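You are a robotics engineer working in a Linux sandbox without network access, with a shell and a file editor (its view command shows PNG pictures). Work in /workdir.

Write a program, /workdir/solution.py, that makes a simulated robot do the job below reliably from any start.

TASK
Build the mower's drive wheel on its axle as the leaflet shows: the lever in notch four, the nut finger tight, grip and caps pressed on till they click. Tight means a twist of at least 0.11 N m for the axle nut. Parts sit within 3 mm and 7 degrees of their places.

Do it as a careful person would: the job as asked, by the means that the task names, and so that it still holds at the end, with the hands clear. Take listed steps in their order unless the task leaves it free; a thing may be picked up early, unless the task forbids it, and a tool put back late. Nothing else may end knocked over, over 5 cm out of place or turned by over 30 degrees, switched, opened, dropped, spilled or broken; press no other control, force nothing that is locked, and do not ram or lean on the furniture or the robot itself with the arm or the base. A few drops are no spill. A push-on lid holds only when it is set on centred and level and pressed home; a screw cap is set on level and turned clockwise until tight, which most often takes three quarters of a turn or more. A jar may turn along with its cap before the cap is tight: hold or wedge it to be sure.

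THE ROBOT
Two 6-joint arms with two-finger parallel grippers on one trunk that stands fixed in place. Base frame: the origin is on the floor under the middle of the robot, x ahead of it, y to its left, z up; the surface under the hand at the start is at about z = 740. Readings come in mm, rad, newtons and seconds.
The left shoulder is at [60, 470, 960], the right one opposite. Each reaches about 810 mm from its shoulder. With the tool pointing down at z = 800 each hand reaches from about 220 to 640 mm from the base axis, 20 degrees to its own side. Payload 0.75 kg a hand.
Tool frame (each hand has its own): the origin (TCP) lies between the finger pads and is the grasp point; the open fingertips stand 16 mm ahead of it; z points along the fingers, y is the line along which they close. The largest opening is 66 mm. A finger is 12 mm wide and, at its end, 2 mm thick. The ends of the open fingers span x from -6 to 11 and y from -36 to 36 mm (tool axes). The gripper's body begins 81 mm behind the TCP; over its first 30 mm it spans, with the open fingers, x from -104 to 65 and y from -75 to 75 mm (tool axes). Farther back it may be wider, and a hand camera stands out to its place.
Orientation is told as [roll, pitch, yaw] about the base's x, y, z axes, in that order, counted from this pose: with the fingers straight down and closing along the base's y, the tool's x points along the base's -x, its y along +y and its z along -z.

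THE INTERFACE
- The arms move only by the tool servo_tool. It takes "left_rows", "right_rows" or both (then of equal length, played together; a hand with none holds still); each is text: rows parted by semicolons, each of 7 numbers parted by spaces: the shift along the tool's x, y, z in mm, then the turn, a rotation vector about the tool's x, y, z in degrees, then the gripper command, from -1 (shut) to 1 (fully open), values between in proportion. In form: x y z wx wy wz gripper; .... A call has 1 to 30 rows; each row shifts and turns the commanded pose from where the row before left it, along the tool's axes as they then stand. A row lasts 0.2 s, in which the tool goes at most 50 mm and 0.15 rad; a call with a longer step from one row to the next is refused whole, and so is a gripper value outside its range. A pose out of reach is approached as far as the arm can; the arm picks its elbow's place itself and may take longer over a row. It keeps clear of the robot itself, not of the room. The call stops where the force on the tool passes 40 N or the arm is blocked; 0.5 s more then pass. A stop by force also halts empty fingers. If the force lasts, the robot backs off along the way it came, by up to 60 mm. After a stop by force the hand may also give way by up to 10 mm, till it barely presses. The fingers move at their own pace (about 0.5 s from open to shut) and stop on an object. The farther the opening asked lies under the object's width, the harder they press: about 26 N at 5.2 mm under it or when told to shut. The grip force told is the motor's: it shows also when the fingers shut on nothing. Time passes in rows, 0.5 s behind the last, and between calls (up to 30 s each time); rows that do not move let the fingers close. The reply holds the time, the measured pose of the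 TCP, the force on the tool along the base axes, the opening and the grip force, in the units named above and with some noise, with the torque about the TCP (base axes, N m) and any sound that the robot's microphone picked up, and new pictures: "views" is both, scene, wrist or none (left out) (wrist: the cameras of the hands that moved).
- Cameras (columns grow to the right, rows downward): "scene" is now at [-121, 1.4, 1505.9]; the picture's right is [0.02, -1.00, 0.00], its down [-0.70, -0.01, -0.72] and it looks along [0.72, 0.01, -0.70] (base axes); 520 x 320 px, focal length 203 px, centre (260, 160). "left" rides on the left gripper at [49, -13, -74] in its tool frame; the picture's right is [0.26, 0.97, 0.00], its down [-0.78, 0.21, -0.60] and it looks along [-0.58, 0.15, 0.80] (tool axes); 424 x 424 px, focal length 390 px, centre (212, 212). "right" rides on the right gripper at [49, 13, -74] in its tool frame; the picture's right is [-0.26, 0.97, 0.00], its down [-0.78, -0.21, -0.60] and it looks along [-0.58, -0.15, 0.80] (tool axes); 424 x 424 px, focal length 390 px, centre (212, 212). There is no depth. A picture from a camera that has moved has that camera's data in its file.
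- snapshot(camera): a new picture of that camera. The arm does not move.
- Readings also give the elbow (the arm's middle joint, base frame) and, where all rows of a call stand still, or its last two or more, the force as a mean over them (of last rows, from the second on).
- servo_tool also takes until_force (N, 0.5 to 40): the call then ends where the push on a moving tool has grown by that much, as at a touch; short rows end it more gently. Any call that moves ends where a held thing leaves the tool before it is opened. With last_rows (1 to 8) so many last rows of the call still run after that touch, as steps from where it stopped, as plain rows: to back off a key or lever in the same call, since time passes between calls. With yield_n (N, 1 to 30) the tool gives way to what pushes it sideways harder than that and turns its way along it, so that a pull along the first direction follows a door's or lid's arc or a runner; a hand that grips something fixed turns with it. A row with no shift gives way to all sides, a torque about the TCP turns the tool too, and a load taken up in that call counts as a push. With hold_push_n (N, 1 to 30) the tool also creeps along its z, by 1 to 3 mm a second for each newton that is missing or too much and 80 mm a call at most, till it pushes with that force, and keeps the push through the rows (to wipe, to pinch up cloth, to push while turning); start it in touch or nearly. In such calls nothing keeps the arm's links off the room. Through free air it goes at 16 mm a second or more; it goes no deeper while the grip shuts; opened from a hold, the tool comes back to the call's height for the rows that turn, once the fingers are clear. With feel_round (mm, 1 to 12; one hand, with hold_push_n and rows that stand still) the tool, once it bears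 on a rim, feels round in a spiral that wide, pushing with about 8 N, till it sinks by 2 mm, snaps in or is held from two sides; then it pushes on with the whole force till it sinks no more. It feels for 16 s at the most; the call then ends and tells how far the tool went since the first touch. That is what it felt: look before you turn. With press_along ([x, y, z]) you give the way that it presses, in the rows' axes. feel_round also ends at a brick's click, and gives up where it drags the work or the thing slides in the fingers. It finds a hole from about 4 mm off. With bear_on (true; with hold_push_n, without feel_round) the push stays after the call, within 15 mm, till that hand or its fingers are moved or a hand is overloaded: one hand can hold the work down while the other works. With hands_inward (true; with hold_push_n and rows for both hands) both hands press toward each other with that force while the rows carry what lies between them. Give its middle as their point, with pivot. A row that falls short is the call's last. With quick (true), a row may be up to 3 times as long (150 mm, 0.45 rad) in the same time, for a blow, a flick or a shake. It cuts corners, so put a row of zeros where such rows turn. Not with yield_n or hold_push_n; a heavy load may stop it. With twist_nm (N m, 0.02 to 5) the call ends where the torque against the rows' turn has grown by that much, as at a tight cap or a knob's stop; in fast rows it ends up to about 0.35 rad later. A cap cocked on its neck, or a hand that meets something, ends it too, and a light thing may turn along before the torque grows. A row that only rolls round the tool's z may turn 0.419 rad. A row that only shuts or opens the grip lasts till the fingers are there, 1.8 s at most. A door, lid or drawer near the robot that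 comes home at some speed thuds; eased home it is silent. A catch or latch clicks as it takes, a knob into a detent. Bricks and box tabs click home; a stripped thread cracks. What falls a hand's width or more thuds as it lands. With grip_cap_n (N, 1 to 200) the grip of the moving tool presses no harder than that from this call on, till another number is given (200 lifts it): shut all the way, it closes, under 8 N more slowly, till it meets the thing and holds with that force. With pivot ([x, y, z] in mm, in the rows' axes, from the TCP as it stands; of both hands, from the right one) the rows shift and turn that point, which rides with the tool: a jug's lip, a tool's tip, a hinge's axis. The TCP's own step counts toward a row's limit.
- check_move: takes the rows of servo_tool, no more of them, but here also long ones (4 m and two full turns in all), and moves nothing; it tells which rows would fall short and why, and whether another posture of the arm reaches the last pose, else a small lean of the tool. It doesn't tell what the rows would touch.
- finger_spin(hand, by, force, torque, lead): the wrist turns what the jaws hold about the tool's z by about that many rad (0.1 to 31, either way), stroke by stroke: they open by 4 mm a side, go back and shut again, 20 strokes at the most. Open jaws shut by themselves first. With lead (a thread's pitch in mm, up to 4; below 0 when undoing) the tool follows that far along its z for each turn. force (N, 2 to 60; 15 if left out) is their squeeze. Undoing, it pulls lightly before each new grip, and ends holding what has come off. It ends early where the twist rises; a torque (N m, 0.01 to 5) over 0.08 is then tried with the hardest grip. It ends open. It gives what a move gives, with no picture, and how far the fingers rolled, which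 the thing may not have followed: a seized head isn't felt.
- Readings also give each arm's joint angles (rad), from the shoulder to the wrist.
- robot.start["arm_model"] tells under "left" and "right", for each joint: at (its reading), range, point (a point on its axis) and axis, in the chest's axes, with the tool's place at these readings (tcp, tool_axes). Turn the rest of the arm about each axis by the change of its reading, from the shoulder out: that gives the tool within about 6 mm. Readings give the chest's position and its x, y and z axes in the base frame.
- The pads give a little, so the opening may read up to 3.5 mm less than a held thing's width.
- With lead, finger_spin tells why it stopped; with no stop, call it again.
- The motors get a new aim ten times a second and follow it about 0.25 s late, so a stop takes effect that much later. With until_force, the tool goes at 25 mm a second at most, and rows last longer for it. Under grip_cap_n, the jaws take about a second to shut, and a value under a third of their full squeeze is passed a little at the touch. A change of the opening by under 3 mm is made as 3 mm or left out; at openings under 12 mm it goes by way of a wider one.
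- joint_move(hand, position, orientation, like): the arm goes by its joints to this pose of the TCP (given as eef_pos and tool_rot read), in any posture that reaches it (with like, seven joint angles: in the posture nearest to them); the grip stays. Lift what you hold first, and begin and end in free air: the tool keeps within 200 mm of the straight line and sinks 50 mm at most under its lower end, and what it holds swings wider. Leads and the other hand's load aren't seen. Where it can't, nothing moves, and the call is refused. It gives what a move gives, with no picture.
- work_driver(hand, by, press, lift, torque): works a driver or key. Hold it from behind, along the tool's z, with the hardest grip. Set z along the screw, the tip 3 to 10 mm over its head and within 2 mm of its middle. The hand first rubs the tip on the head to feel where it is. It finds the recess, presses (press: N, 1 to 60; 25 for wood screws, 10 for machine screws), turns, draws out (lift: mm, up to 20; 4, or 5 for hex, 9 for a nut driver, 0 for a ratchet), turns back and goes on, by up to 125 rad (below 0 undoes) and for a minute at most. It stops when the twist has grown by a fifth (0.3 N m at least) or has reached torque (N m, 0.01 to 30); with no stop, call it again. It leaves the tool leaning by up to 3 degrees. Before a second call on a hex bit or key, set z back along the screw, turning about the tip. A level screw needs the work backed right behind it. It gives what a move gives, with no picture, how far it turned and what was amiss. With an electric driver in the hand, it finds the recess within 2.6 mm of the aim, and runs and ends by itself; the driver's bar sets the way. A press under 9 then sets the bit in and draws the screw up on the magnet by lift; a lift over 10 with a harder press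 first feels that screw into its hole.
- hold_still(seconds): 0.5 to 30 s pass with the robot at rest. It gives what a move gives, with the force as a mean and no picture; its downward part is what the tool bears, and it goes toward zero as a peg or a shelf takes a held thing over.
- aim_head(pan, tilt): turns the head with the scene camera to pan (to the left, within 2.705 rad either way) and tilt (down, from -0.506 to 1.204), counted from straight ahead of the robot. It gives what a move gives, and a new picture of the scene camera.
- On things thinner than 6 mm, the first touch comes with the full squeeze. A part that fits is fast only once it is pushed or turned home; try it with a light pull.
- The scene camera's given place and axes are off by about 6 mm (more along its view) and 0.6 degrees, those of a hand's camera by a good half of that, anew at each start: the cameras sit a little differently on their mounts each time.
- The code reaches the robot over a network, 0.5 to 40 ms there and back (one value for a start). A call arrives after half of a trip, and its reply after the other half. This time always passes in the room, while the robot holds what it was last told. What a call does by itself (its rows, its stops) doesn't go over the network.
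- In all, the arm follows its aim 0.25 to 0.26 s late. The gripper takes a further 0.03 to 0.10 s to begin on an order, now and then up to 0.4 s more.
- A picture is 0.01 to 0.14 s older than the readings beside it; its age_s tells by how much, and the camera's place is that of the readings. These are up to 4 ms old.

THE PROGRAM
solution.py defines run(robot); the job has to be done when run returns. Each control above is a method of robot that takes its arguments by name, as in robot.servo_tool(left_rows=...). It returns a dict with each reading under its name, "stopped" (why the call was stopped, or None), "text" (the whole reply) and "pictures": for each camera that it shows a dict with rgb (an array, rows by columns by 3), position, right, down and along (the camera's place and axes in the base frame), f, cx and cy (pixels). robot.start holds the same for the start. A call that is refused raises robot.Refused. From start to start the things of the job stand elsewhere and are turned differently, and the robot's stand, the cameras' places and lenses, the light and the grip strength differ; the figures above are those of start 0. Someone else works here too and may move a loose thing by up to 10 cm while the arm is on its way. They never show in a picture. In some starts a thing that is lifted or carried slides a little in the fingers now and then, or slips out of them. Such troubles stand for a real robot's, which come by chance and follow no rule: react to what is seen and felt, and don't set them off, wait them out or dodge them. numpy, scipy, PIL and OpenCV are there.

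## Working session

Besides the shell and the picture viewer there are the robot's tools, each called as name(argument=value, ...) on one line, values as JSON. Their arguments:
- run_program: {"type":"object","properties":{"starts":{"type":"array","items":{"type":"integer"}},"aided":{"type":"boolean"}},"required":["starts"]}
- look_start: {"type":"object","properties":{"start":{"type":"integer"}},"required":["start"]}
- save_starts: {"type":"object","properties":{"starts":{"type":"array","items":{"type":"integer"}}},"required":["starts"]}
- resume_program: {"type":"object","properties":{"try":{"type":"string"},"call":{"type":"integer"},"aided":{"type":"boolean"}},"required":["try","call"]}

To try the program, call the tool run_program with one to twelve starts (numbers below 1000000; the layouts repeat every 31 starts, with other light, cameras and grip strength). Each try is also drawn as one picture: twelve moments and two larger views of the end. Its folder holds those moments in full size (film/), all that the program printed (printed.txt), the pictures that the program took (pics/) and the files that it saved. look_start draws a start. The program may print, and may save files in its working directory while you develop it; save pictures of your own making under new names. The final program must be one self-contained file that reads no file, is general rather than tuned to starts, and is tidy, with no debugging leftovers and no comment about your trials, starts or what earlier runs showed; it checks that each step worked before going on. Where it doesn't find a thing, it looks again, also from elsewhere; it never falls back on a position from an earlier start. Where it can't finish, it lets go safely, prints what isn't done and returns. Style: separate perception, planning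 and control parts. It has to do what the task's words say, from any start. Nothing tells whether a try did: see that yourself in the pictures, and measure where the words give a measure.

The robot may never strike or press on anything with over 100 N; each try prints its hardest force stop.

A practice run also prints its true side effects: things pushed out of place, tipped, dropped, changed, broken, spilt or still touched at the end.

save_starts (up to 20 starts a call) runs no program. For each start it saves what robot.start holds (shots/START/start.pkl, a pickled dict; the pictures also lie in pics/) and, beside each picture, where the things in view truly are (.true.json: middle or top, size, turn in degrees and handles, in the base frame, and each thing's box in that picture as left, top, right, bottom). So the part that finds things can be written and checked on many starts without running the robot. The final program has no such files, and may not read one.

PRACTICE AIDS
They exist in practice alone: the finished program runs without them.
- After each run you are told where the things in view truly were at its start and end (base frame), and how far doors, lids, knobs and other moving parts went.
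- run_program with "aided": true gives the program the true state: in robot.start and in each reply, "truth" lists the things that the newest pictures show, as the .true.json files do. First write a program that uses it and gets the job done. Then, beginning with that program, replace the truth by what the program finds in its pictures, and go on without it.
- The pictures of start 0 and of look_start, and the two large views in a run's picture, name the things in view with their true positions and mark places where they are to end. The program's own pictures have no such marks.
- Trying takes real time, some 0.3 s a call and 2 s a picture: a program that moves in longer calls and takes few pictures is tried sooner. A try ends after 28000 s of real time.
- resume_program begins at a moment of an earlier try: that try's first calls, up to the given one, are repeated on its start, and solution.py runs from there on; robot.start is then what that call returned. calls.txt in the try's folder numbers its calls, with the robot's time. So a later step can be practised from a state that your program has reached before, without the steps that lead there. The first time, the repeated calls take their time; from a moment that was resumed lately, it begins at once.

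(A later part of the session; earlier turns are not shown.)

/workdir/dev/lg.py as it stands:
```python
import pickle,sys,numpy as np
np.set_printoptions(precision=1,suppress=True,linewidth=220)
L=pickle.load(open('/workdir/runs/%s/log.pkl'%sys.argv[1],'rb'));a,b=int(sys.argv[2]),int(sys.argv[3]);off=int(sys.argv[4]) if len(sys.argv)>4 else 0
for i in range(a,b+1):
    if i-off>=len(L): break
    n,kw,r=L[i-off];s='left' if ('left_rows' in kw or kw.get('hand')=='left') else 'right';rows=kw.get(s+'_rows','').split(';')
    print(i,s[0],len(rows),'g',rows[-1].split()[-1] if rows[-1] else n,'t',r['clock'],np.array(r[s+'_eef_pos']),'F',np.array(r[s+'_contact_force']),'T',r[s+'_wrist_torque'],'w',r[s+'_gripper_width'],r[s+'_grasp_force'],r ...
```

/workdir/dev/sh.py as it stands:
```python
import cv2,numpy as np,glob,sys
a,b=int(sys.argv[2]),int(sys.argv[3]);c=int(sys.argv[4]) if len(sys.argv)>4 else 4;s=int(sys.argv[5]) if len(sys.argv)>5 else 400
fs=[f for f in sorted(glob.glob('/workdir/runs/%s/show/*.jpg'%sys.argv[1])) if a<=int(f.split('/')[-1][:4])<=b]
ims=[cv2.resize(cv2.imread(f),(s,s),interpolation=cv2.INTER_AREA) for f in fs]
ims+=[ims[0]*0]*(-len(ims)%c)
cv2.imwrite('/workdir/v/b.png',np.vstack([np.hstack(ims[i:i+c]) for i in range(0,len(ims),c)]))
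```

```bash
cd /workdir && ./nt 022_start6 | awk '/CHECKPOINT ball/{n++} n>=2' | grep -v "lower\|sync" | head -120
```

```text
 527 CHECKPOINT ball bearing
 527 ball bearing left cost 1.5 lean 30.0 via None
 538 shut ball bearing 26.4 off [-0.1 -0. -0.1 0.4 -1. 0.2]
 540 held 0.76 335 26.4 [ 0.5 -0.3 -0.9 -0.1 0.5 -0. ]
 542 held 0.84 333 26.1 [ 0. 0. -0. -0. 0.1 -0. ]
 547 dipped 95 88.6 [-0.8 1.8 17.5 1. 0.2 -0. ] [-3.4 7.1 -0.5] 26.1 1142.3
 548 true 88.0 tilt 2 yaw -84.0
 552 dipped 80 79.0 [ 0.5 -0.2 8. -0.1 0. -0.2] [-0.3 0.2 1.2] 26.1 1147.8
 553 true 79.0 tilt 1 yaw -84.0
 554 slid 77.8 [-0.2 0.6 6.7 0.3 -0.2 -0.2] [-1.6 4.8 2.1] 26.4 1148.7
 555 true 77.0 tilt 1 yaw -84.0
 556 down 77.4 [-0. 0.1 6.4 0.2 0.1 0. ] [-6.5 11.8 4.1] 26.1 1150.3
 557 true 77.0 tilt 1 yaw -84.0
 558 wiggled 76.9 [ 0.2 0.2 5.9 -0.1 0.3 0.4] [ 1.6 -4.8 0.3] 26.1 1155.8
 559 true 76.0 tilt 1 yaw -83.0
 572 tamp [-2.7 2. -9.8] 14.0 26.4 lean 24
 573 press 6 [ 393.9 -111.8 816. ] [-4.5 8.7 8.4] 9.24 2
 574 press 12 [ 394. -111.9 815.9] [ 1.6 -4.7 17.4] 17.73 2
 575 press 18 [ 393.8 -111.7 815.8] [-1.5 5. 17.4] 21.49 2
 576 press 24 [ 393.9 -111.9 815.7] [ 2.7 -5.1 29.7] 28.61 2
 577 press 29 [ 393.9 -111.8 815.7] [ 1.5 -1.3 30.5] 28.67 2
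 578 STOP the force on the tool passed its limit at 43 N (the readings are from after the stop)
 579 press 34 [ 394.1 -111.6 816.4] [-2. 1.6 -2.9] -2.9 2
 579 tamped 67.6 70.0
 585 built ball bearing 0.35 181 [ 0. -0.1 -0.6 -1. -0.5 -0. ]
 585 TRUTH [261.0, 470.0, 955.0] yaw 132.0 tilt 27 z 202.0
 586 built ball bearing 0.4 187 [-0.1 0. -0.5 1.1 0.4 -0.1]
 586 TRUTH [261.0, 470.0, 954.0] yaw 132.0 tilt 27 z 201.0
 587 built ball bearing 0.41 183 [-0. 0. -0.4 1.5 -1. 0. ]
 587 TRUTH [260.0, 470.0, 954.0] yaw 132.0 tilt 27 z 201.0
 587 PRINT the ball bearing does not show on its shaft
 588 built ball bearing 0.38 182 [-0. 0. -0.3 1.6 -0.4 0.1]
 588 TRUTH [260.0, 470.0, 954.0] yaw 132.0 tilt 27 z 201.0
 589 built ball bearing 0.41 183 [-0.1 0. -0.4 0.9 1.2 -0. ]
 589 TRUTH [260.0, 470.0, 954.0] yaw 132.0 tilt 27 z 201.0
 590 built ball bearing 0.41 128 [-0. -0.2 -0.6 -0.3 -1.6 -0.1]
 590 TRUTH [260.0, 470.0, 954.0] yaw 132.0 tilt 27 z 201.0
 598 SOUND heard: thud, thud
 636 PRINT no way to take the ball bearing
 637 built ball bearing 0.3 181 [-0.1 -0.1 -0.3 -0.6 -0.4 -0. ]
 638 built ball bearing 0.37 123 [-0.2 -0. -0.5 0. -3.2 -0. ]
 639 built ball bearing 0.38 186 [ 0. -0.1 -0.4 0.1 -0.9 -0. ]
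 691 PRINT no way to take the ball bearing
 692 built ball bearing 0.3 179 [-0.1 -0.1 -0.4 0. -0.5 0. ]
 693 built ball bearing 0.42 123 [ 0.2 -0.1 -1. 3.6 -1.2 0. ]
 694 built ball bearing 0.41 185 [-0. 0. -0.3 -1.7 1.5 -0. ]
 743 PRINT no way to take the ball bearing
 745 built ball bearing 0.4 180 [ 0. -0. -0.4 -2.1 0.6 0. ]
 746 built ball bearing 0.43 188 [-0.1 0.1 -0.3 1. 0.3 -0. ]
 747 built ball bearing 0.38 185 [-0. -0. -0.4 1.4 -1.2 0. ]
 792 PRINT no way to take the ball bearing
 793 built ball bearing 0.46 152 [-0.1 0. -0.3 3.2 1. -0. ]
 795 built ball bearing 0.4 181 [-0. -0. -0.4 -1.8 0.7 0. ]
 796 built ball bearing 0.31 180 [-0. -0. -0.3 0.5 -0.4 -0. ]
 805 shut ball bearing 37.5 off [-1. 0. -1.3 -0.1 -1. 0.5]
 805 PRINT the ball bearing is not in the fingers, which stand at 38 mm
 809 built ball bearing 0.45 190 [-0.1 0. 0.3 0.8 0.5 -0.2]
 810 built ball bearing 0.4 184 [-0.1 0. -0.4 1. -0.3 0. ]
 811 built ball bearing 0.52 122 [ 0.1 0.1 -2.4 -1.6 1.5 -0. ]
 817 shut ball bearing 36.6 off [ 1.5 -0. 4. -0. 0.2 0.4]
 817 PRINT the ball bearing is not in the fingers, which stand at 37 mm
 821 built ball bearing 0.45 190 [-0.1 0. 0.3 -0.9 0.4 -0. ]
 822 built ball bearing 0.41 188 [ 0. 0.1 -0.2 2.3 2.4 0.1]
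 823 built ball bearing 0.53 121 [ 0.1 0.1 -2.4 -0.9 2. 0. ]
 831 shut ball bearing 37.8 off [-1.2 -0. -1.7 0.6 -0.7 -0. ]
 831 PRINT the ball bearing is not in the fingers, which stand at 38 mm
 835 built ball bearing 0.47 189 [-0.1 0. 0.1 1.3 -0.7 -0. ]
 836 built ball bearing 0.4 181 [-0. 0. -0.5 0.6 -0.1 0. ]
 837 built ball bearing 0.52 126 [ 0.1 0.1 -2.3 -1.1 1.5 0.1]
 837 Traceback (most recent call last):
 try: _run(Spy(robot))
 job.build(step)
 raise Trouble(f"the {step.kind.name} could not be seated")
<run_path>.Trouble: the ball bearing could not be seated
```

```bash
cd /workdir && python3 dev/lg.py 022_start6 558 584 | cut -c1-135; sed -n '/^ 559 /,/^ 573 /p' runs/022_start6/notes.txt | cut -c1-100; python3 dev/sh.py 022_start6 542 587 4 400
```

```text
558 l 25 g -1.0000 t 1155.8 [ 390.9 -112.8  838.2] F [ 1.6 -4.8  0.3] T [0.18, 0.04, 0.07] w 26.1 23.3 [1.11, 0.97, 0.0, 0.843, -0.257,
 559       true 76.0 tilt 1 yaw -83.0
 564     line up [ 0.1 -2. ] 0.0
 565     line up [0.7 0.8] 0.0
 566     line up [ 0.7 -1.5] 0.0
 567     line up [-0.6  0.7] 0.0
 568     line up [ 2.  -3.6] 0.0
 569     line up [0.3 1.2] 0.0
 572   tamp [-2.7  2.  -9.8] 14.0 26.4 lean 24
 573     press 6 [ 393.9 -111.8  816. ] [-4.5  8.7  8.4] 9.24 2Traceback (most recent call last):
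  File "/workdir/dev/lg.py", line 7, in <module>
    print(i,s[0],len(rows),'g',rows[-1].split()[-1] if rows[-1] else n,'t',r['clock'],np.array(r[s+'_eef_pos']),'F',np.array(r[s+'_contact_force']),'T',r[s+'_wrist_torque'],'w',r[s+'_gripper_width'],r[s+'_grasp_force'],r[s+'_joint angles'])
                                                                           ~^^^^^^^^^
KeyError: 'clock'
```

View /workdir/v/b.png

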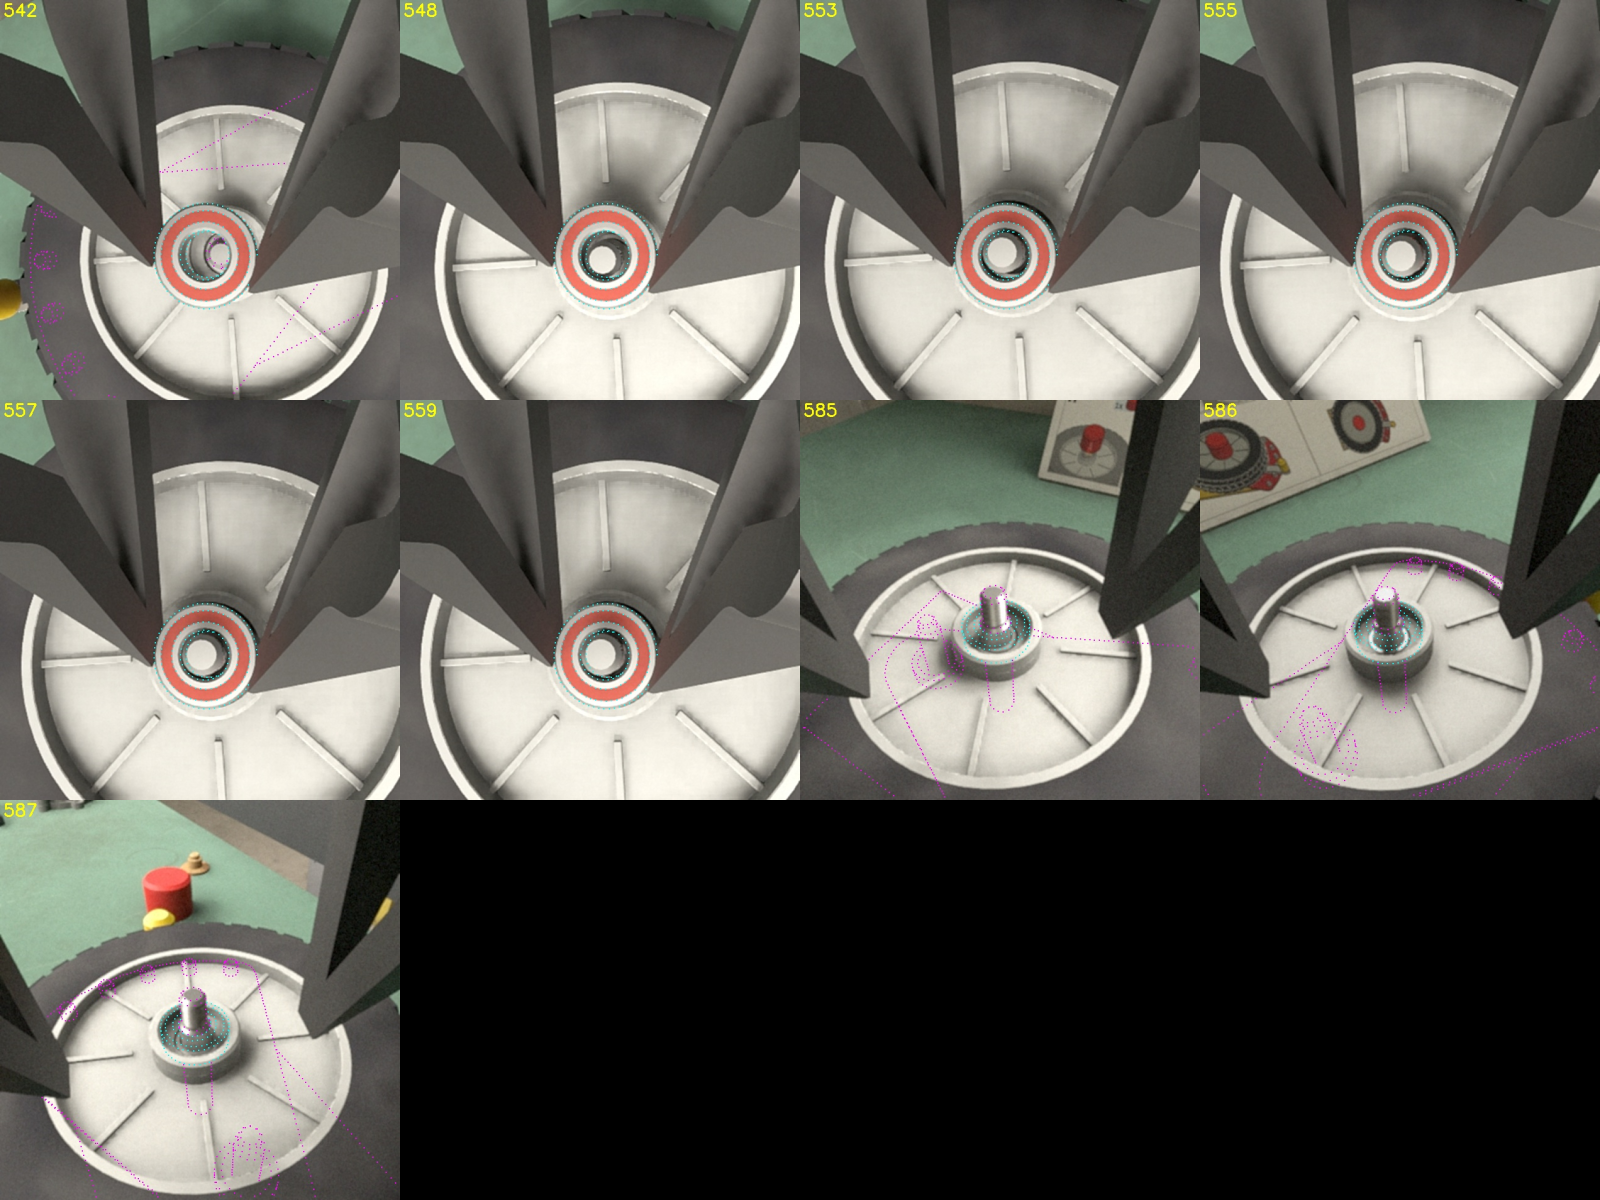

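```bash
cd /workdir && sed -i "s/^    n,kw,r=L\[i-off\];/    if 'clock' not in L[i-off][2]: continue\n&/" dev/lg.py && python3 dev/lg.py 022_start6 558 584 | cut -c1-190
```

```text
558 l 25 g -1.0000 t 1155.8 [ 390.9 -112.8  838.2] F [ 1.6 -4.8  0.3] T [0.18, 0.04, 0.07] w 26.1 23.3 [1.11, 0.97, 0.0, 0.843, -0.257, 0.831, -2.608]
560 l 3 g -1.0000 t 1157.0 [ 390.6 -112.2  838.6] F [-2.2  4.2 -4.5] T [-0.09, -0.04, -0.04] w 26.1 23.5 [1.11, 0.967, 0.0, 0.846, -0.255, 0.829, -2.611]
561 l 2 g 0.0909 t 1158.1 [ 390.7 -112.3  839.5] F [-2.1  4.8 -1.1] T [-0.1, -0.05, -0.01] w 36.3 0.1 [1.11, 0.967, 0.0, 0.843, -0.253, 0.834, -2.611]
562 l 5 g 0.0909 t 1159.6 [ 390.7 -112.   848. ] F [-1.3  0.5 -2.1] T [-0.08, -0.07, -0.02] w 36.3 0.0 [1.11, 0.962, 0.0, 0.82, -0.244, 0.871, -2.623]
563 l 5 g 0.0909 t 1161.1 [ 393.7 -113.7  851.4] F [-4.8  8.5 -0.5] T [-0.1, -0.08, 0.01] w 36.3 0.0 [1.098, 1.065, 0.0, 0.578, -0.176, 1.08, -2.702]
564 l 5 g 0.0909 t 1162.7 [ 393.3 -113.3  848.1] F [-1.5  3.1  1.6] T [0.08, 0.1, 0.04] w 36.3 0.1 [1.1, 1.075, 0.0, 0.567, -0.18, 1.089, -2.7]
565 l 3 g 0.0909 t 1163.8 [ 392.5 -115.5  845. ] F [ 1.7 -5.   1. ] T [0.07, -0.01, 0.04] w 36.3 0.0 [1.1, 1.082, 0.0, 0.564, -0.175, 1.08, -2.704]
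566 l 3 g 0.0909 t 1164.9 [ 392.2 -112.7  841.1] F [ 2.2 -4.4  0.5] T [0.05, 0.09, 0.01] w 36.3 0.1 [1.1, 1.084, 0.0, 0.572, -0.182, 1.084, -2.704]
567 l 3 g 0.0909 t 1166.0 [ 393.9 -115.8  847.4] F [-5.2  9.8  0.1] T [-0.07, -0.05, -0.03] w 36.3 0.0 [1.1, 1.084, 0.0, 0.557, -0.182, 1.084, -2.704]
568 l 3 g 0.0909 t 1167.1 [ 391.  -110.8  841.1] F [-4.7  9.2 -0.1] T [-0.07, -0.04, -0.03] w 36.3 0.1 [1.1, 1.084, 0.0, 0.569, -0.178, 1.1, -2.697]
569 l 3 g 0.0909 t 1168.2 [ 392.5 -115.1  840.1] F [-3.8  9.8  1. ] T [-0.09, -0.08, -0.03] w 36.3 0.1 [1.1, 1.094, 0.0, 0.557, -0.178, 1.082, -2.7]
570 l 3 g 0.0909 t 1170.0 [ 389.8 -111.6  834.4] F [-3.7  7.9 -1. ] T [-0.09, -0.03, -0.05] w 45.6 0.5 [1.103, 1.091, 0.0, 0.576, -0.182, 1.087, -2.697]
571 l 2 g -0.4545 t 1171.1 [ 390.  -112.2  835.3] F [ 2.2 -5.8  8.2] T [0.04, 0.08, 0.0] w 26.4 20.6 [1.103, 1.089, 0.0, 0.579, -0.183, 1.08, -2.697]
572 l 6 g -0.4545 t 1172.8 [ 390.5 -112.9  834.7] F [-11.9  16.   14. ] T [0.33, 0.22, 0.07] w 26.4 20.3 [1.103, 1.086, 0.0, 0.59, -0.183, 1.068, -2.684]
573 l 7 g -0.4545 t 1174.7 [ 390.1 -112.7  834.9] F [-4.5  8.7  8.4] T [-0.19, -0.03, -0.07] w 26.4 20.0 [1.103, 1.086, 0.0, 0.59, -0.187, 1.07, -2.681]
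574 l 7 g -0.4545 t 1176.7 [ 390.2 -112.8  834.7] F [ 1.6 -4.7 17.4] T [0.02, 0.09, 0.01] w 26.4 20.3 [1.103, 1.08, 0.0, 0.602, -0.188, 1.059, -2.677]
575 l 7 g -0.4545 t 1178.6 [ 390.  -112.6  834.7] F [-1.5  5.  17.4] T [-0.24, -0.03, -0.1] w 26.4 20.6 [1.103, 1.079, 0.0, 0.602, -0.187, 1.059, -2.677]
576 l 7 g -0.4545 t 1180.5 [ 390.1 -112.7  834.5] F [ 2.7 -5.1 29.7] T [0.04, -0.07, 0.04] w 26.4 20.5 [1.103, 1.077, 0.0, 0.611, -0.187, 1.051, -2.676]
577 l 7 g -0.4545 t 1182.4 [ 390.1 -112.6  834.5] F [ 1.5 -1.3 30.5] T [-0.07, -0.05, -0.04] w 26.4 21.0 [1.103, 1.073, 0.0, 0.616, -0.188, 1.049, -2.672]
578 l 7 g -0.4545 t 1184.0 [ 390.3 -112.5  834.9] F [-2.1  3.2  4.2] T [-0.06, 0.09, 0.0] w 26.4 19.9 [1.105, 1.072, 0.0, 0.62, -0.19, 1.045, -2.67]
579 l 1 g joint_move t 1184.7 [ 390.2 -112.4  835.2] F [-2.   1.6 -2.9] T [-0.17, -0.03, -0.01] w 26.4 20.5 [1.105, 1.072, 0.0, 0.62, -0.192, 1.047, -2.67]
580 l 3 g -0.4545 t 1185.8 [ 390.2 -112.   835.3] F [ 0.2 -0.6 -5.9] T [-0.08, -0.01, 0.0] w 26.4 20.9 [1.105, 1.072, 0.0, 0.618, -0.192, 1.051, -2.672]
581 l 2 g -0.2121 t 1186.8 [ 390.2 -112.   835.3] F [-0.4 -0.6 -6.3] T [-0.1, 0.0, -0.04] w 26.4 20.0 [1.105, 1.072, 0.0, 0.618, -0.192, 1.051, -2.672]
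582 l 7 g -0.2121 t 1188.7 [ 391.3 -110.1  869.5] F [-0.9  2.2 -2.9] T [-0.08, -0.06, 0.01] w 26.4 20.7 [1.101, 1.038, 0.0, 0.569, -0.187, 1.129, -2.69]
583 l 30 g -0.2121 t 1195.3 [ 442.6  317.7 1005.4] F [ 4.1 -2.   0.8] T [-0.04, -0.09, 0.03] w 26.4 20.2 [0.412, 0.073, 0.0, 1.676, -0.072, 1.216, -1.016]
584 l 19 g -0.2121 t 1199.6 [265.2 469.6 972.2] F [ 4.2 -0.2  0.9] T [0.01, 0.01, -0.02] w 26.4 20.9 [0.005, -0.494, 0.0, 2.337, -0.003, 1.269, -0.002]
```

```bash
cd /workdir && for s in 0 5 1; do echo "=== $s"; ./nt 022_start$s | awk '/CHECKPOINT ball/{n++} /CHECKPOINT bronze washer/{n=9} n==1' | grep -v "lower\|sync" | awk '/ true /{printf "  => %s %s",$3,$5;next} {printf "\n%s",$0}' | cut -c1-130; done
```

```text
=== 0

 210 CHECKPOINT ball bearing
 210 ball bearing left cost 0.3 lean 15.0 via None
 217 shut ball bearing 26.4 off [ 1.3 -0. 0.6 0.1 -1.1 0.3]
 219 held 0.69 386 26.4 [ 0.2 0.3 -1.2 -0.2 -0.3 -0.1]
 221 held 0.7 387 26.4 [ 0.2 -0. -0.1 -0. 0.5 -0. ]
 228 dipped 95 90.5 [-1.1 0.7 49.3 0.3 0.7 0.2] [-1.9 3.9 0.8] 26.4 488.2  => 89.0 1
 233 dipped 80 78.7 [-0.3 0.3 37.6 -0. -0. -0. ] [-1.5 5.2 3.9] 26.4 493.5  => 77.0 1
 235 slid 78.6 [ 0.2 -0.2 37.5 -0. -0. -0.1] [-3.4 6. 5. ] 26.4 495.0  => 77.0 1
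 237 held 0.73 377 26.4 [ 0.2 -0. 0.1 0.3 1.9 0.1]
 241 dipped 80 78.6 [ 0.1 0.2 37.5 -0.1 0.5 -0.1] [-0.8 0.8 5.3] 26.4 502.3  => 78.0 1
 243 slid 76.2 [ 0.8 -0.1 35. -0.2 0.1 -0. ] [ 1.1 -1.9 9. ] 26.4 503.8  => 75.0 1
 245 down 75.6 [ 1.1 -0.2 34.5 -0.2 -0.3 -0.1] [ 0. -0.5 10.5] 26.4 504.8  => 74.0 3
 256 tamp [ 0.2 0.9 -3.4] 12.6 19.8 lean 0
 257 press 6 [397.2 -11.2 820.8] [ 5.6 -7.9 13.4] 13.64 1
 258 press 12 [396.7 -10.3 818.6] [ 5.9 -8.8 16.2] 16.05 1
 259 press 13 [396.7 -10.3 818.2] [ 5.6 -8.6 17.2] 16.66 1
 260 press 19 [396.7 -10.4 814.1] [ 1.8 -2.7 15.5] 15.75 1
 261 press 20 [395.9 -9.1 809.7] [ 5.9 -8.5 17.1] 18.13 1
 262 press 21 [395.2 -8.4 802.1] [ 7.6 -10. 16.4] 17.07 1
 263 press 22 [395.4 -8.7 801.8] [ 5. -6.8 20.4] 19.87 1
 264 press 28 [395.5 -8.9 800.8] [ 8.3 -11.4 30.8] 31.14 1
 265 press 31 [395.4 -8.8 800.3] [ 4.9 -7.4 29.5] 30.78 1
 266 STOP the force on the tool passed its limit at 40 N (the readings are from after the stop)
 267 press 34 [395.2 -7.8 800.9] [-2.6 3.9 -1.7] -1.7 1
 267 tamped 52.2 41.0
 271 built ball bearing 0.71 209 [ 0.1 0.2 12.8 5.2 -1.8 -0.1]
 271 TRUTH [400.0, -15.0, 798.0] yaw -61.0 tilt 5 z 52.0
 271 TRUTH [226.0, 68.0, 744.0] yaw 42.0 tilt 0 z 0.0
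 271 PRINT the ball bearing stands 13 mm above its seat
 280 shut ball bearing 26.1 off [ 1.3 0. 0.3 -0.1 0.6 0. ]
 281 held 0.77 269 26.1 [ 0.5 0.1 -0.6 -0.2 -2.6 -0.1]
 282 wiggled 56.1 [ 0.1 0.2 15.2 0.2 0.1 0.4] [-3.7 4. -0.3] 26.1 569.8  => 53.0 2
 284 held 0.77 268 26.1 [-0. 0.1 1.2 -0. -0.7 -0. ]
 292 tamp [-0.7 -0.3 -1.9] 6.4 19.2 lean 0
 293 press 6 [396.7 -11.6 801.3] [-1.3 1.3 10.3] 9.39 1
 294 press 12 [396.5 -11.5 799.2] [-0.1 -0.3 12.9] 12.68 1
 295 press 13 [396.7 -11.7 795.9] [ 5.6 -8.1 15.3] 15.53 1
 296 press 14 [396.6 -11.6 793.6] [ 3.5 -4.4 14.7] 15.42 1
 297 press 15 [396.3 -11.3 790.9] [ 1.1 -0.6 14.1] 14.69 1
 298 press 16 [396.5 -11.6 789.5] [ 4.6 -5.6 16.3] 16.06 1
 299 press 22 [396.6 -11.6 788.4] [ 5.3 -6.6 25.9] 25.84 1
 300 press 28 [396.5 -11.6 788.3] [ 4.7 -4.2 32.1] 32.2 1
 301 press 30 [396.5 -11.6 788.2] [ 0.2 -0.4 32. ] 31.81 1
 302 STOP the force on the tool passed its limit at 41 N (the readings are from after the stop)
 303 press 33 [396.2 -11.9 789.2] [ 3.4 -4.8 -0.7] -0.7 1
 303 tamped 40.5 41.0
 307 built ball bearing 0.68 211 [-0.1 0.3 0. -0.8 1. 0. ]
 307 TRUTH [400.0, -15.0, 785.0] yaw -62.0 tilt 0 z 41.0
 307 TRUTH [226.0, 68.0, 744.0] yaw 42.0 tilt 0 z 0.0
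=== 5

 237 CHECKPOINT ball bearing
 237 ball bearing left cost 1.3 lean 22.0 via None
 247 shut ball bearing 26.6 off [-1. 0. 0.1 -0.2 -1.8 0.4]
 249 held 0.68 347 26.6 [ 1.1 0.2 -0.7 -0. 0.1 -0. ]
 251 held 0.71 347 26.6 [ 0. -0. 0.1 0.1 0.6 0.1]
 256 dipped 95 92.4 [-0.8 -0.7 51.3 -0.1 0.5 -0.1] [ 1.2 -0.2 0.5] 26.6 536.5  => 92.0 1
 261 dipped 80 76.9 [ 0.2 -0.1 35.8 -0. -0.5 -0.2] [-0.2 0.8 4.3] 26.6 542.0  => 75.0 3
 263 down 76.6 [ 0.4 -0.2 35.5 -0.4 -0.2 -0.2] [-3.3 3.1 4.1] 26.5 543.6  => 75.0 3
 265 wiggled 77.0 [ 0.1 0.2 36. -0.5 -0.4 0.1] [ 5.3 -7.2 -0.7] 26.5 549.1  => 75.0 3
 278 tamp [ 2.9 3.1 -5.9] 10.1 18.5 lean 21
 279 press 6 [450.4 -60.3 819.3] [-0.2 0.8 10. ] 10.32 1
 280 press 12 [450.1 -60.1 819.1] [ 8.1 -10.5 17.6] 17.65 1
 281 press 18 [450.1 -59.9 819. ] [ 2.5 -0.1 19.2] 20.57 1
 282 press 24 [450.1 -60. 818.8] [ 5.4 -7.8 29.3] 28.96 1
 283 press 29 [450. -60.1 818.8] [ 3.4 -4.6 31.9] 32.48 1
 284 STOP the force on the tool passed its limit at 40 N (the readings are from after the stop)
 285 press 31 [449.9 -59.9 819.2] [-1.7 3.9 0.7] 0.7 1
 285 tamped 70.5 41.0
 291 built ball bearing 0.54 265 [ 0.1 0.1 33.4 7.4 -1.4 -0. ]
 291 TRUTH [592.0, 28.0, 744.0] yaw 111.0 tilt 0 z 0.0
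 291 TRUTH [450.0, -65.0, 819.0] yaw 97.0 tilt 13 z 71.0
 292 built ball bearing 0.43 262 [-0.1 -0.2 33.5 4.9 -0.9 -0. ]
 292 TRUTH [450.0, -65.0, 819.0] yaw 97.0 tilt 13 z 71.0
 294 built ball bearing 0.52 179 [-0.2 -0. 35.8 5.7 -2.2 -0. ]
 294 TRUTH [450.0, -65.0, 819.0] yaw 97.0 tilt 13 z 71.0
 294 PRINT the ball bearing stands 33 mm above its seat
 304 shut ball bearing 26.7 off [-0.2 -0. -1.6 0.1 -0.5 -0. ]
 305 held 0.74 367 26.7 [ -0.2 -0.1 -1.8 -1.4 -12.4 0. ]
 306 wiggled 87.0 [-3.9 -7.4 46.1 0.6 -0.7 -0.1] [-1.3 -1.3 6.9] 26.2 639.9  => 74.0 52
 308 held 0.36 389 26.2 [ 4.2 -0.8 0.9 5.9 17.3 0.5]
 312 dipped 80 79.5 [-0.2 1.8 38.6 -0.7 0.8 -0.3] [-3. -3.3 0.5] 26.0 649.1  => 78.0 16
 314 slid 78.8 [ 1.4 1. 37.8 0.2 -0.1 0. ] [ 8.2 9.6 -1.6] 26.0 650.9  => 77.0 17
 316 held 0.74 437 26.0 [ 0.3 0.6 -4.6 -4.8 -14.8 0.2]
 320 dipped 80 78.0 [-0.4 -0.6 37.1 0.7 -1. 0.1] [10.7 11.4 3.8] 26.0 660.1  => 77.0 1
 322 down 77.9 [-0.5 -0.6 37. 1.1 -0.9 0. ] [ 8.9 11.3 4.6] 26.0 661.6  => 76.0 1
 324 wiggled 75.2 [-0.6 -1.2 34.2 0.7 -0.7 0.4] [8.5 9.8 1.8] 26.0 667.3  => 74.0 1
 333 tamp [ 0.1 0.6 -0. ] 2.0 19.0 lean 0
 334 tamp [ 1.1 2.2 -0.4] 10.6 19.0 lean 0
 335 press 6 [448.8 -61.3 823.5] [-1.6 -1.1 8.4] 7.68 1
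 336 press 12 [449. -61.5 822.7] [ 4.1 5.5 17. ] 16.85 1
 337 press 18 [448.9 -61.5 821.3] [ 1. 2.1 17.8] 17.82 1
 338 press 24 [448.8 -61.5 819.5] [ 5.4 6.2 20.5] 21.2 1
 339 press 25 [448.8 -61.8 817.2] [ 6.2 7.9 21.2] 20.86 1
 340 press 26 [448.8 -61.6 813.6] [ 5.1 5.9 21.4] 20.93 1
 341 press 27 [448.7 -61.5 807.8] [ 9.3 11.6 22.6] 21.83 1
 342 press 28 [448.8 -61.6 803.3] [ 8.4 10.7 21.7] 21.73 1
 343 press 29 [449. -61.4 799.9] [ 7.5 9.1 21.7] 21.96 1
 344 press 30 [448.7 -61.6 796. ] [ 8.9 10.5 21.5] 22.31 1
 345 press 31 [448.8 -61.8 790.1] [12.4 12.9 30.5] 28.88 1
 346 press 32 [448.9 -61.6 790. ] [ 8.9 10.3 35.5] 36.15 1
 346 tamped 41.3 41.0
 351 built ball bearing 0.72 208 [-0.2 -0.2 0.3 0.1 -0.4 -0. ]
 351 TRUTH [450.0, -65.0, 785.0] yaw 106.0 tilt 0 z 41.0
=== 1

 218 CHECKPOINT ball bearing
 218 ball bearing left cost 0.3 lean 15.0 via None
 227 shut ball bearing 26.7 off [-0.2 0. -1.2 -0.5 -1. 0.2]
 229 held 0.63 383 26.7 [ 0.4 -0.3 -1.1 0.2 -0.1 0.1]
 231 held 0.71 387 26.7 [ 0.1 -0. -0.2 0.1 0.3 0. ]
 235 dipped 95 87.2 [-1. 0.6 46.3 0.5 0.5 0. ] [-3. 3.8 0. ] 26.7 500.8  => 86.0 1
 238 dipped 80 78.1 [-0.3 -0.1 37.3 0. 0.2 -0.1] [-2.9 5. 6.3] 26.7 503.7  => 77.0 0
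 240 down 77.0 [-0. -0.7 36.2 0.1 0.3 -0.1] [-1.6 2.7 5.8] 26.7 505.2  => 76.0 0
 242 wiggled 75.2 [ 0.1 -0.3 34.3 -0.1 0.2 0.5] [-6.3 6.2 2. ] 26.7 510.8  => 75.0 0
 250 tamp [ 0.1 -0.7 -0.8] 0.1 18.8 lean 0
 251 press 6 [402.1 -12.6 822.7] [-0.8 1.9 9.4] 8.49 1
 252 press 12 [401.9 -12.5 821.1] [-2.8 2. 11.8] 11.54 1
 253 press 13 [401.8 -12. 819. ] [ 3.9 -5.1 16.5] 16.13 1
 254 press 14 [402. -12.1 816.4] [ 4.8 -6.3 17.4] 16.87 1
 255 press 15 [401.8 -12. 815.8] [-1.6 1. 16.2] 16.36 1
 256 press 21 [402. -12. 812.] [ 1.9 -1.9 17.7] 17.98 1
 257 press 22 [401.9 -11.9 807.1] [ 3.2 -5. 18.9] 18.41 1
 258 press 23 [401.8 -12. 801.5] [-0.3 -0.9 18.1] 18.52 1
 259 press 24 [401.9 -11.8 792.5] [-1. 0.5 17.6] 17.6 1
 260 press 25 [401.9 -11.8 789.2] [-1.8 1.8 21. ] 20.52 1
 261 press 26 [402.1 -11.9 789.1] [-3.9 4.3 24.3] 23.98 1
 262 press 32 [402.3 -12. 789. ] [ 0. -1.4 32.9] 31.4 1
 263 STOP the force on the tool passed its limit at 41 N (the readings are from after the stop)
 264 press 35 [401.9 -13.3 792.5] [ 3.3 -4.6 -0.5] -0.5 1
 264 tamped 43.7 41.0
 268 built ball bearing 0.76 207 [-0.1 0.3 0.1 -0.2 1.8 0. ]
 268 TRUTH [548.0, 26.0, 744.0] yaw 13.0 tilt 0 z 0.0
 268 TRUTH [400.0, -15.0, 785.0] yaw -106.0 tilt 1 z 41.0
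```

```bash
cd /workdir && ./nut 022_start0 | grep -v "held" | awk 'NR<12 || NR>68' | cut -c1-165 | head -62
```

```text
 594 CHECKPOINT axle nut
 594 axle nut left cost 0.7 lean 7.0 via None
 600 shut axle nut 16.2 off [ 0.8 0. 1.1 -0.8 -2.4 -0.1]
 609 dipped 92.6 [ 0.2 -0.1 9.7 0.4 0.3 0.4] [-3.6 3.9 2.4] 16.2 1154.3  => 92.0 0 -105.0
 611 down 92.7 [ 0.4 -0.2 9.8 -0.2 0. 0.5] [ 2.7 -2.8 1.1] 16.2 1156.0  => 92.0 0 -105.0
 613 down 92.5 [ 0.4 -0.2 9.6 -0.4 -0.1 0.3] [-1.3 3.1 8.5] 16.2 1157.8  => 92.0 0 -105.0
 614 sweep [-50. 40. 60.]
 615 stroke 0 -35 [-0.06, -0.04, 0.03] 92.0 [ 0.7 -0.2 9.1 -0.2 -0.3 -34.3] [-4.8 6.8 2.1] 16.2 1160.1  => 92.0 0 -140.0
 621 again 92.3 [ 0.3 -0.1 9.4 -0.5 0.2 25.6] [ 2.9 -4.2 -2.1] 16.2 1167.0  => 92.0 0 -140.0
 623 stroke 26 -35 [-0.08, -0.05, 0.05] 91.9 [ 0.2 -0.6 9. -0.3 -0.1 -34.2] [-5.4 6.2 1.2] 16.2 1170.0  => 91.0 0 160.0
 880 stroke 25 -35 [-0.02, -0.06, 0.04] 84.2 [ 0.2 -0.5 1.3 -0. 0.2 -34.1] [-7.2 10.3 3.3] 16.2 1482.8  => 84.0 0 -140.0
 887 again 84.5 [ 0.4 -0. 1.6 -0.5 -0.1 25.5] [ 5.7 -7.2 0.7] 16.2 1490.7  => 84.0 0 -140.0
 889 stroke 26 -35 [-0.08, 0.01, 0.03] 84.0 [ 0.2 -0.4 1.1 -0.2 0.1 -34.4] [-7.4 10.6 4.6] 16.2 1494.1  => 84.0 0 160.0
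 895 again 84.5 [ 0.8 -0.2 1.6 -0.7 0.2 25. ] [ 3.6 -4.1 -0.4] 16.2 1500.9  => 84.0 0 160.0
 897 stroke 25 -35 [-0.02, -0.03, -0.02] 84.0 [ 0.7 -0.7 1.1 -0.1 0.2 -34.4] [-8.2 9.8 4. ] 16.2 1503.9  => 84.0 0 100.0
 904 again 83.7 [ 0.4 -0.2 0.9 -0.7 0.1 25.1] [ 2.8 -5.5 -1.2] 16.2 1511.9  => 84.0 0 100.0
 906 stroke 25 -35 [-0.06, 0.01, 0.02] 83.1 [ 0.3 -0.3 0.2 -0. 0. -34.3] [-8.2 10.6 4.8] 16.2 1514.9  => 83.0 0 40.0
 913 again 83.2 [ 0.4 -0.3 0.3 -0.5 -0.1 25.4] [ 5.5 -5.9 0.1] 16.2 1522.7  => 83.0 0 40.0
 915 stroke 26 -35 [-0.04, 0.07, -0.04] 83.0 [ 0.5 -0.6 0.1 0.1 0.3 -34.2] [-7.3 10.2 5.5] 16.2 1525.7  => 83.0 0 -20.0
 921 again 83.2 [ 0.2 -0.1 0.3 -0.4 -0.3 25.5] [ 6.5 -8. 0.2] 16.2 1532.5  => 83.0 0 -20.0
 923 stroke 26 -35 [-0.09, -0.06, 0.03] 82.3 [ 0.3 -0.5 -0.6 -0.2 -0. -34.4] [-9.1 10.2 4.4] 16.2 1535.5  => 83.0 0 -80.0
 930 again 83.2 [ 0.3 -0.1 0.3 -0.5 -0.2 25.3] [ 3.9 -6.1 -1.9] 16.2 1543.7  => 83.0 0 -80.0
 932 stroke 25 -35 [0.02, -0.06, 0.01] 82.3 [ 0.4 -0.4 -0.6 0. -0.2 -34.5] [-7.7 10.6 4.2] 16.2 1546.6  => 83.0 0 -140.0
 939 again 82.4 [ 0.2 -0.3 -0.5 -0.4 -0. 25.4] [ 4.6 -5.6 0. ] 16.2 1554.5  => 83.0 0 -140.0
 941 stroke 26 -35 [-0.09, 0.04, -0.03] 81.9 [ 0.6 -0.4 -1. 0.2 0.2 -34.5] [-8.2 11. 5.3] 16.2 1557.5  => 82.0 0 160.0
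 948 again 81.9 [ 0.1 0. -1. -0.4 -0. 24.9] [ 4.6 -5.9 -1.9] 16.2 1565.5  => 82.0 0 160.0
 950 stroke 25 -35 [-0.09, 0.0, 0.02] 81.3 [ 0.6 -0.5 -1.6 -0. 0.1 -34.4] [-7.2 10.7 4.5] 16.2 1568.5  => 82.0 0 100.0
 957 again 81.8 [ 0.3 0. -1.1 -0.7 0. 25. ] [ 1.1 0.2 -1.3] 16.2 1576.8  => 82.0 0 100.0
 959 stroke 25 -35 [0.05, 0.08, -0.14] 80.3 [ -2.7 -2.9 -2.6 -0.1 0.3 -34.7] [-5.4 5.7 6.3] 16.5 1580.2  => 82.0 0 95.0
 965 again 81.4 [ 0.1 0.2 -1.5 -1.3 0.2 23.7] [ 5.6 -6.3 -0.3] 16.5 1587.0  => 82.0 0 95.0
 971 built axle nut 0.79 121 [ 0.1 -0. -0.3 0.8 0.5 5.5]
 971 TRUTH [400.0, -15.0, 827.0] yaw 95.0 tilt 0 z 82.0
```

```bash
cd /workdir && grep -h -B4 -A1 "left the tool\|heard: thud" runs/02[0-2]_start*/notes.txt runs/01[5-9]_start*/notes.txt | grep -v "line up\|hunt\|true" | cut -c1-130 | head -70; for s in 7 17; do echo "== $s"; grep -h PRINT runs/022_start$s/notes.txt | cut -c1-140; done
```

```text
 496     lower [ 0.7 -1.7  0.4] 1.0
 497   shut ball bearing 26.1 off [-0.6 -0.   0.5  0.4 -0.3  0.1]
 499   held 0.51 386 26.1 [ 0.2 -0.1 -1.  -0.   0.1  0. ]
 500 STOP  the held thing left the tool
 501     sync  [0.3 0.2 0.5]
--
 697   held 0.8 150 16.0 [ 0.  -0.1  0.8 -0.   2.1  0.2]
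 697   again 83.8 [ 0.3  0.4  0.9 -2.4  0.4 89.2] [-7.2 -4.8  0. ] 16.0 1400.4
 699 STOP  the held thing left the tool
 700     sync  [0.2 0.4 0.5]
--
 730 STOP  the held thing left the tool
 731     sync  [-0.2 -1.   1.6]
--
 754 STOP  the held thing left the tool
 755     sync  [-1.1 -0.9  0.5]
--
 781 STOP  the held thing left the tool
 782     sync  [-0.8 -0.9  0.4]
--
 834   held 0.84 150 16.2 [-0.2 -0.1  0.5 -0.1  1.8  0.1]
 834   again 81.8 [-0.3  0.1 -0.1 -1.9  0.5 89.5] [4.7 2.6 5.9] 16.2 1608.0
 836 STOP  the held thing left the tool
 837     sync  [ 0.5  0.2 -0.4]
--
 852   held 0.59 173 17.4 [-0.1 -0.  -0.8  1.   2.  -3.7]
 852   again 82.1 [-0.5 -0.2  0.2 -2.7 -0.6 76.7] [ 5.7  3.2 -2.5] 17.4 1633.0
 854 STOP  the held thing left the tool
 855     sync  [ 0.5  0.1 -0.4]
--
 345     lower [0.2 0.9 1.1] 1.1
 346     lower [ 0.3  0.4 -0.5] 0.9
 347   shut ball bearing 26.4 off [ 0.5 -0.  -0.3  0.4 -0.4  0.5]
 348   held 0.76 281 26.4 [ 0.2  0.  -0.8  0.3  0.4  0.2]
 349 STOP  the held thing left the tool
 350     sync  [ 0.   0.2 -0.3]
--
1072   again 84.9 [ 2.4 -1.1  2.5 11.6 31.8 30.3] [-6.6  7.5  1.6] 18.5 1965.2
1074   stroke 30 -28 [-0.27, 0.0, 0.23] 86.3 [ 2.4 -2.7  4.  -0.2 -1.  -1.5] [ 3.2 -6.  -4.1] 16.0 1968.5
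1076 STOP  the held thing left the tool
1077     sync  [ 1.6 -1.2  2.3]
--
1114 STOP  the held thing left the tool
1115     sync  [ 1.8 -2.4  1.7]
--
1228     lower [-1.3 -0.2 -2.9] -1.6
1229     lower [-0.1 -1.2  1.5] -2.4
1230   shut axle nut 16.1 off [-0.9 -0.   0.5  1.2  2.5 -0.3]
1231   held 0.8 137 16.1 [-0.1  0.  -0.2  0.5 -0.7 -0. ]
1232 STOP  the held thing left the tool
1233     sync  [-1.  -1.4  3.2]
--
 423     lower [0.1 0.1 0.4] 0.3
 424   shut pinion gear 29.9 off [-1.   0.   0.2 -0.3 -0.1 -0.6]
 426   held 0.74 339 29.9 [ 1.1 -0.2 -0.1 -0.3  0.1 -0.1]
 427 STOP  the held thing left the tool
 428     sync  [0.7 0.5 0.6]
--
1032   held 0.85 145 15.9 [-0.  -0.1  0.4 -0.4 -0.1 -0.2]
1032   again 82.3 [-0.  -0.7 -0.3  0.1 -0.2 30.6] [-3.2  6.3  3.1] 15.9 1746.5
1034 STOP  the held thing left the tool
1035     sync  [-0.   0.5 -0.1]
--
  54     lower [ 0.4  0.1 -0.1] 1.5
  55   shut height lever 17.1 off [-0.  -0.1 -0.1  0.4 -0.1  0.2]
  57 STOP  the held thing left the tool
  58     sync  [-0.3  0.2  0.1]
--
 598 SOUND heard: thud, thud
--
== 7
 284 PRINT the ball bearing stands 14 mm above its seat
 318 PRINT the ball bearing stands 13 mm above its seat
 556 PRINT the ball bearing is not where it was
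== 17
 325 PRINT the ball bearing stands 8 mm above its seat
 335 PRINT the ball bearing is not in the fingers, which stand at 8 mm
 350 PRINT the ball bearing is not in the fingers, which stand at 0 mm
1081 PRINT the axle nut is not in the fingers, which stand at 0 mm
1128 PRINT the axle nut is not in the fingers, which stand at 0 mm
1148 PRINT the axle nut is not in the fingers, which stand at 0 mm
1164 PRINT the axle nut is not in the fingers, which stand at 0 mm
1181 PRINT the axle nut is not in the fingers, which stand at 0 mm
1198 PRINT the axle nut is not in the fingers, which stand at 0 mm
1215 PRINT the axle nut is not in the fingers, which stand at 29 mm
1233 PRINT the axle nut is not in the fingers, which stand at 0 mm
```

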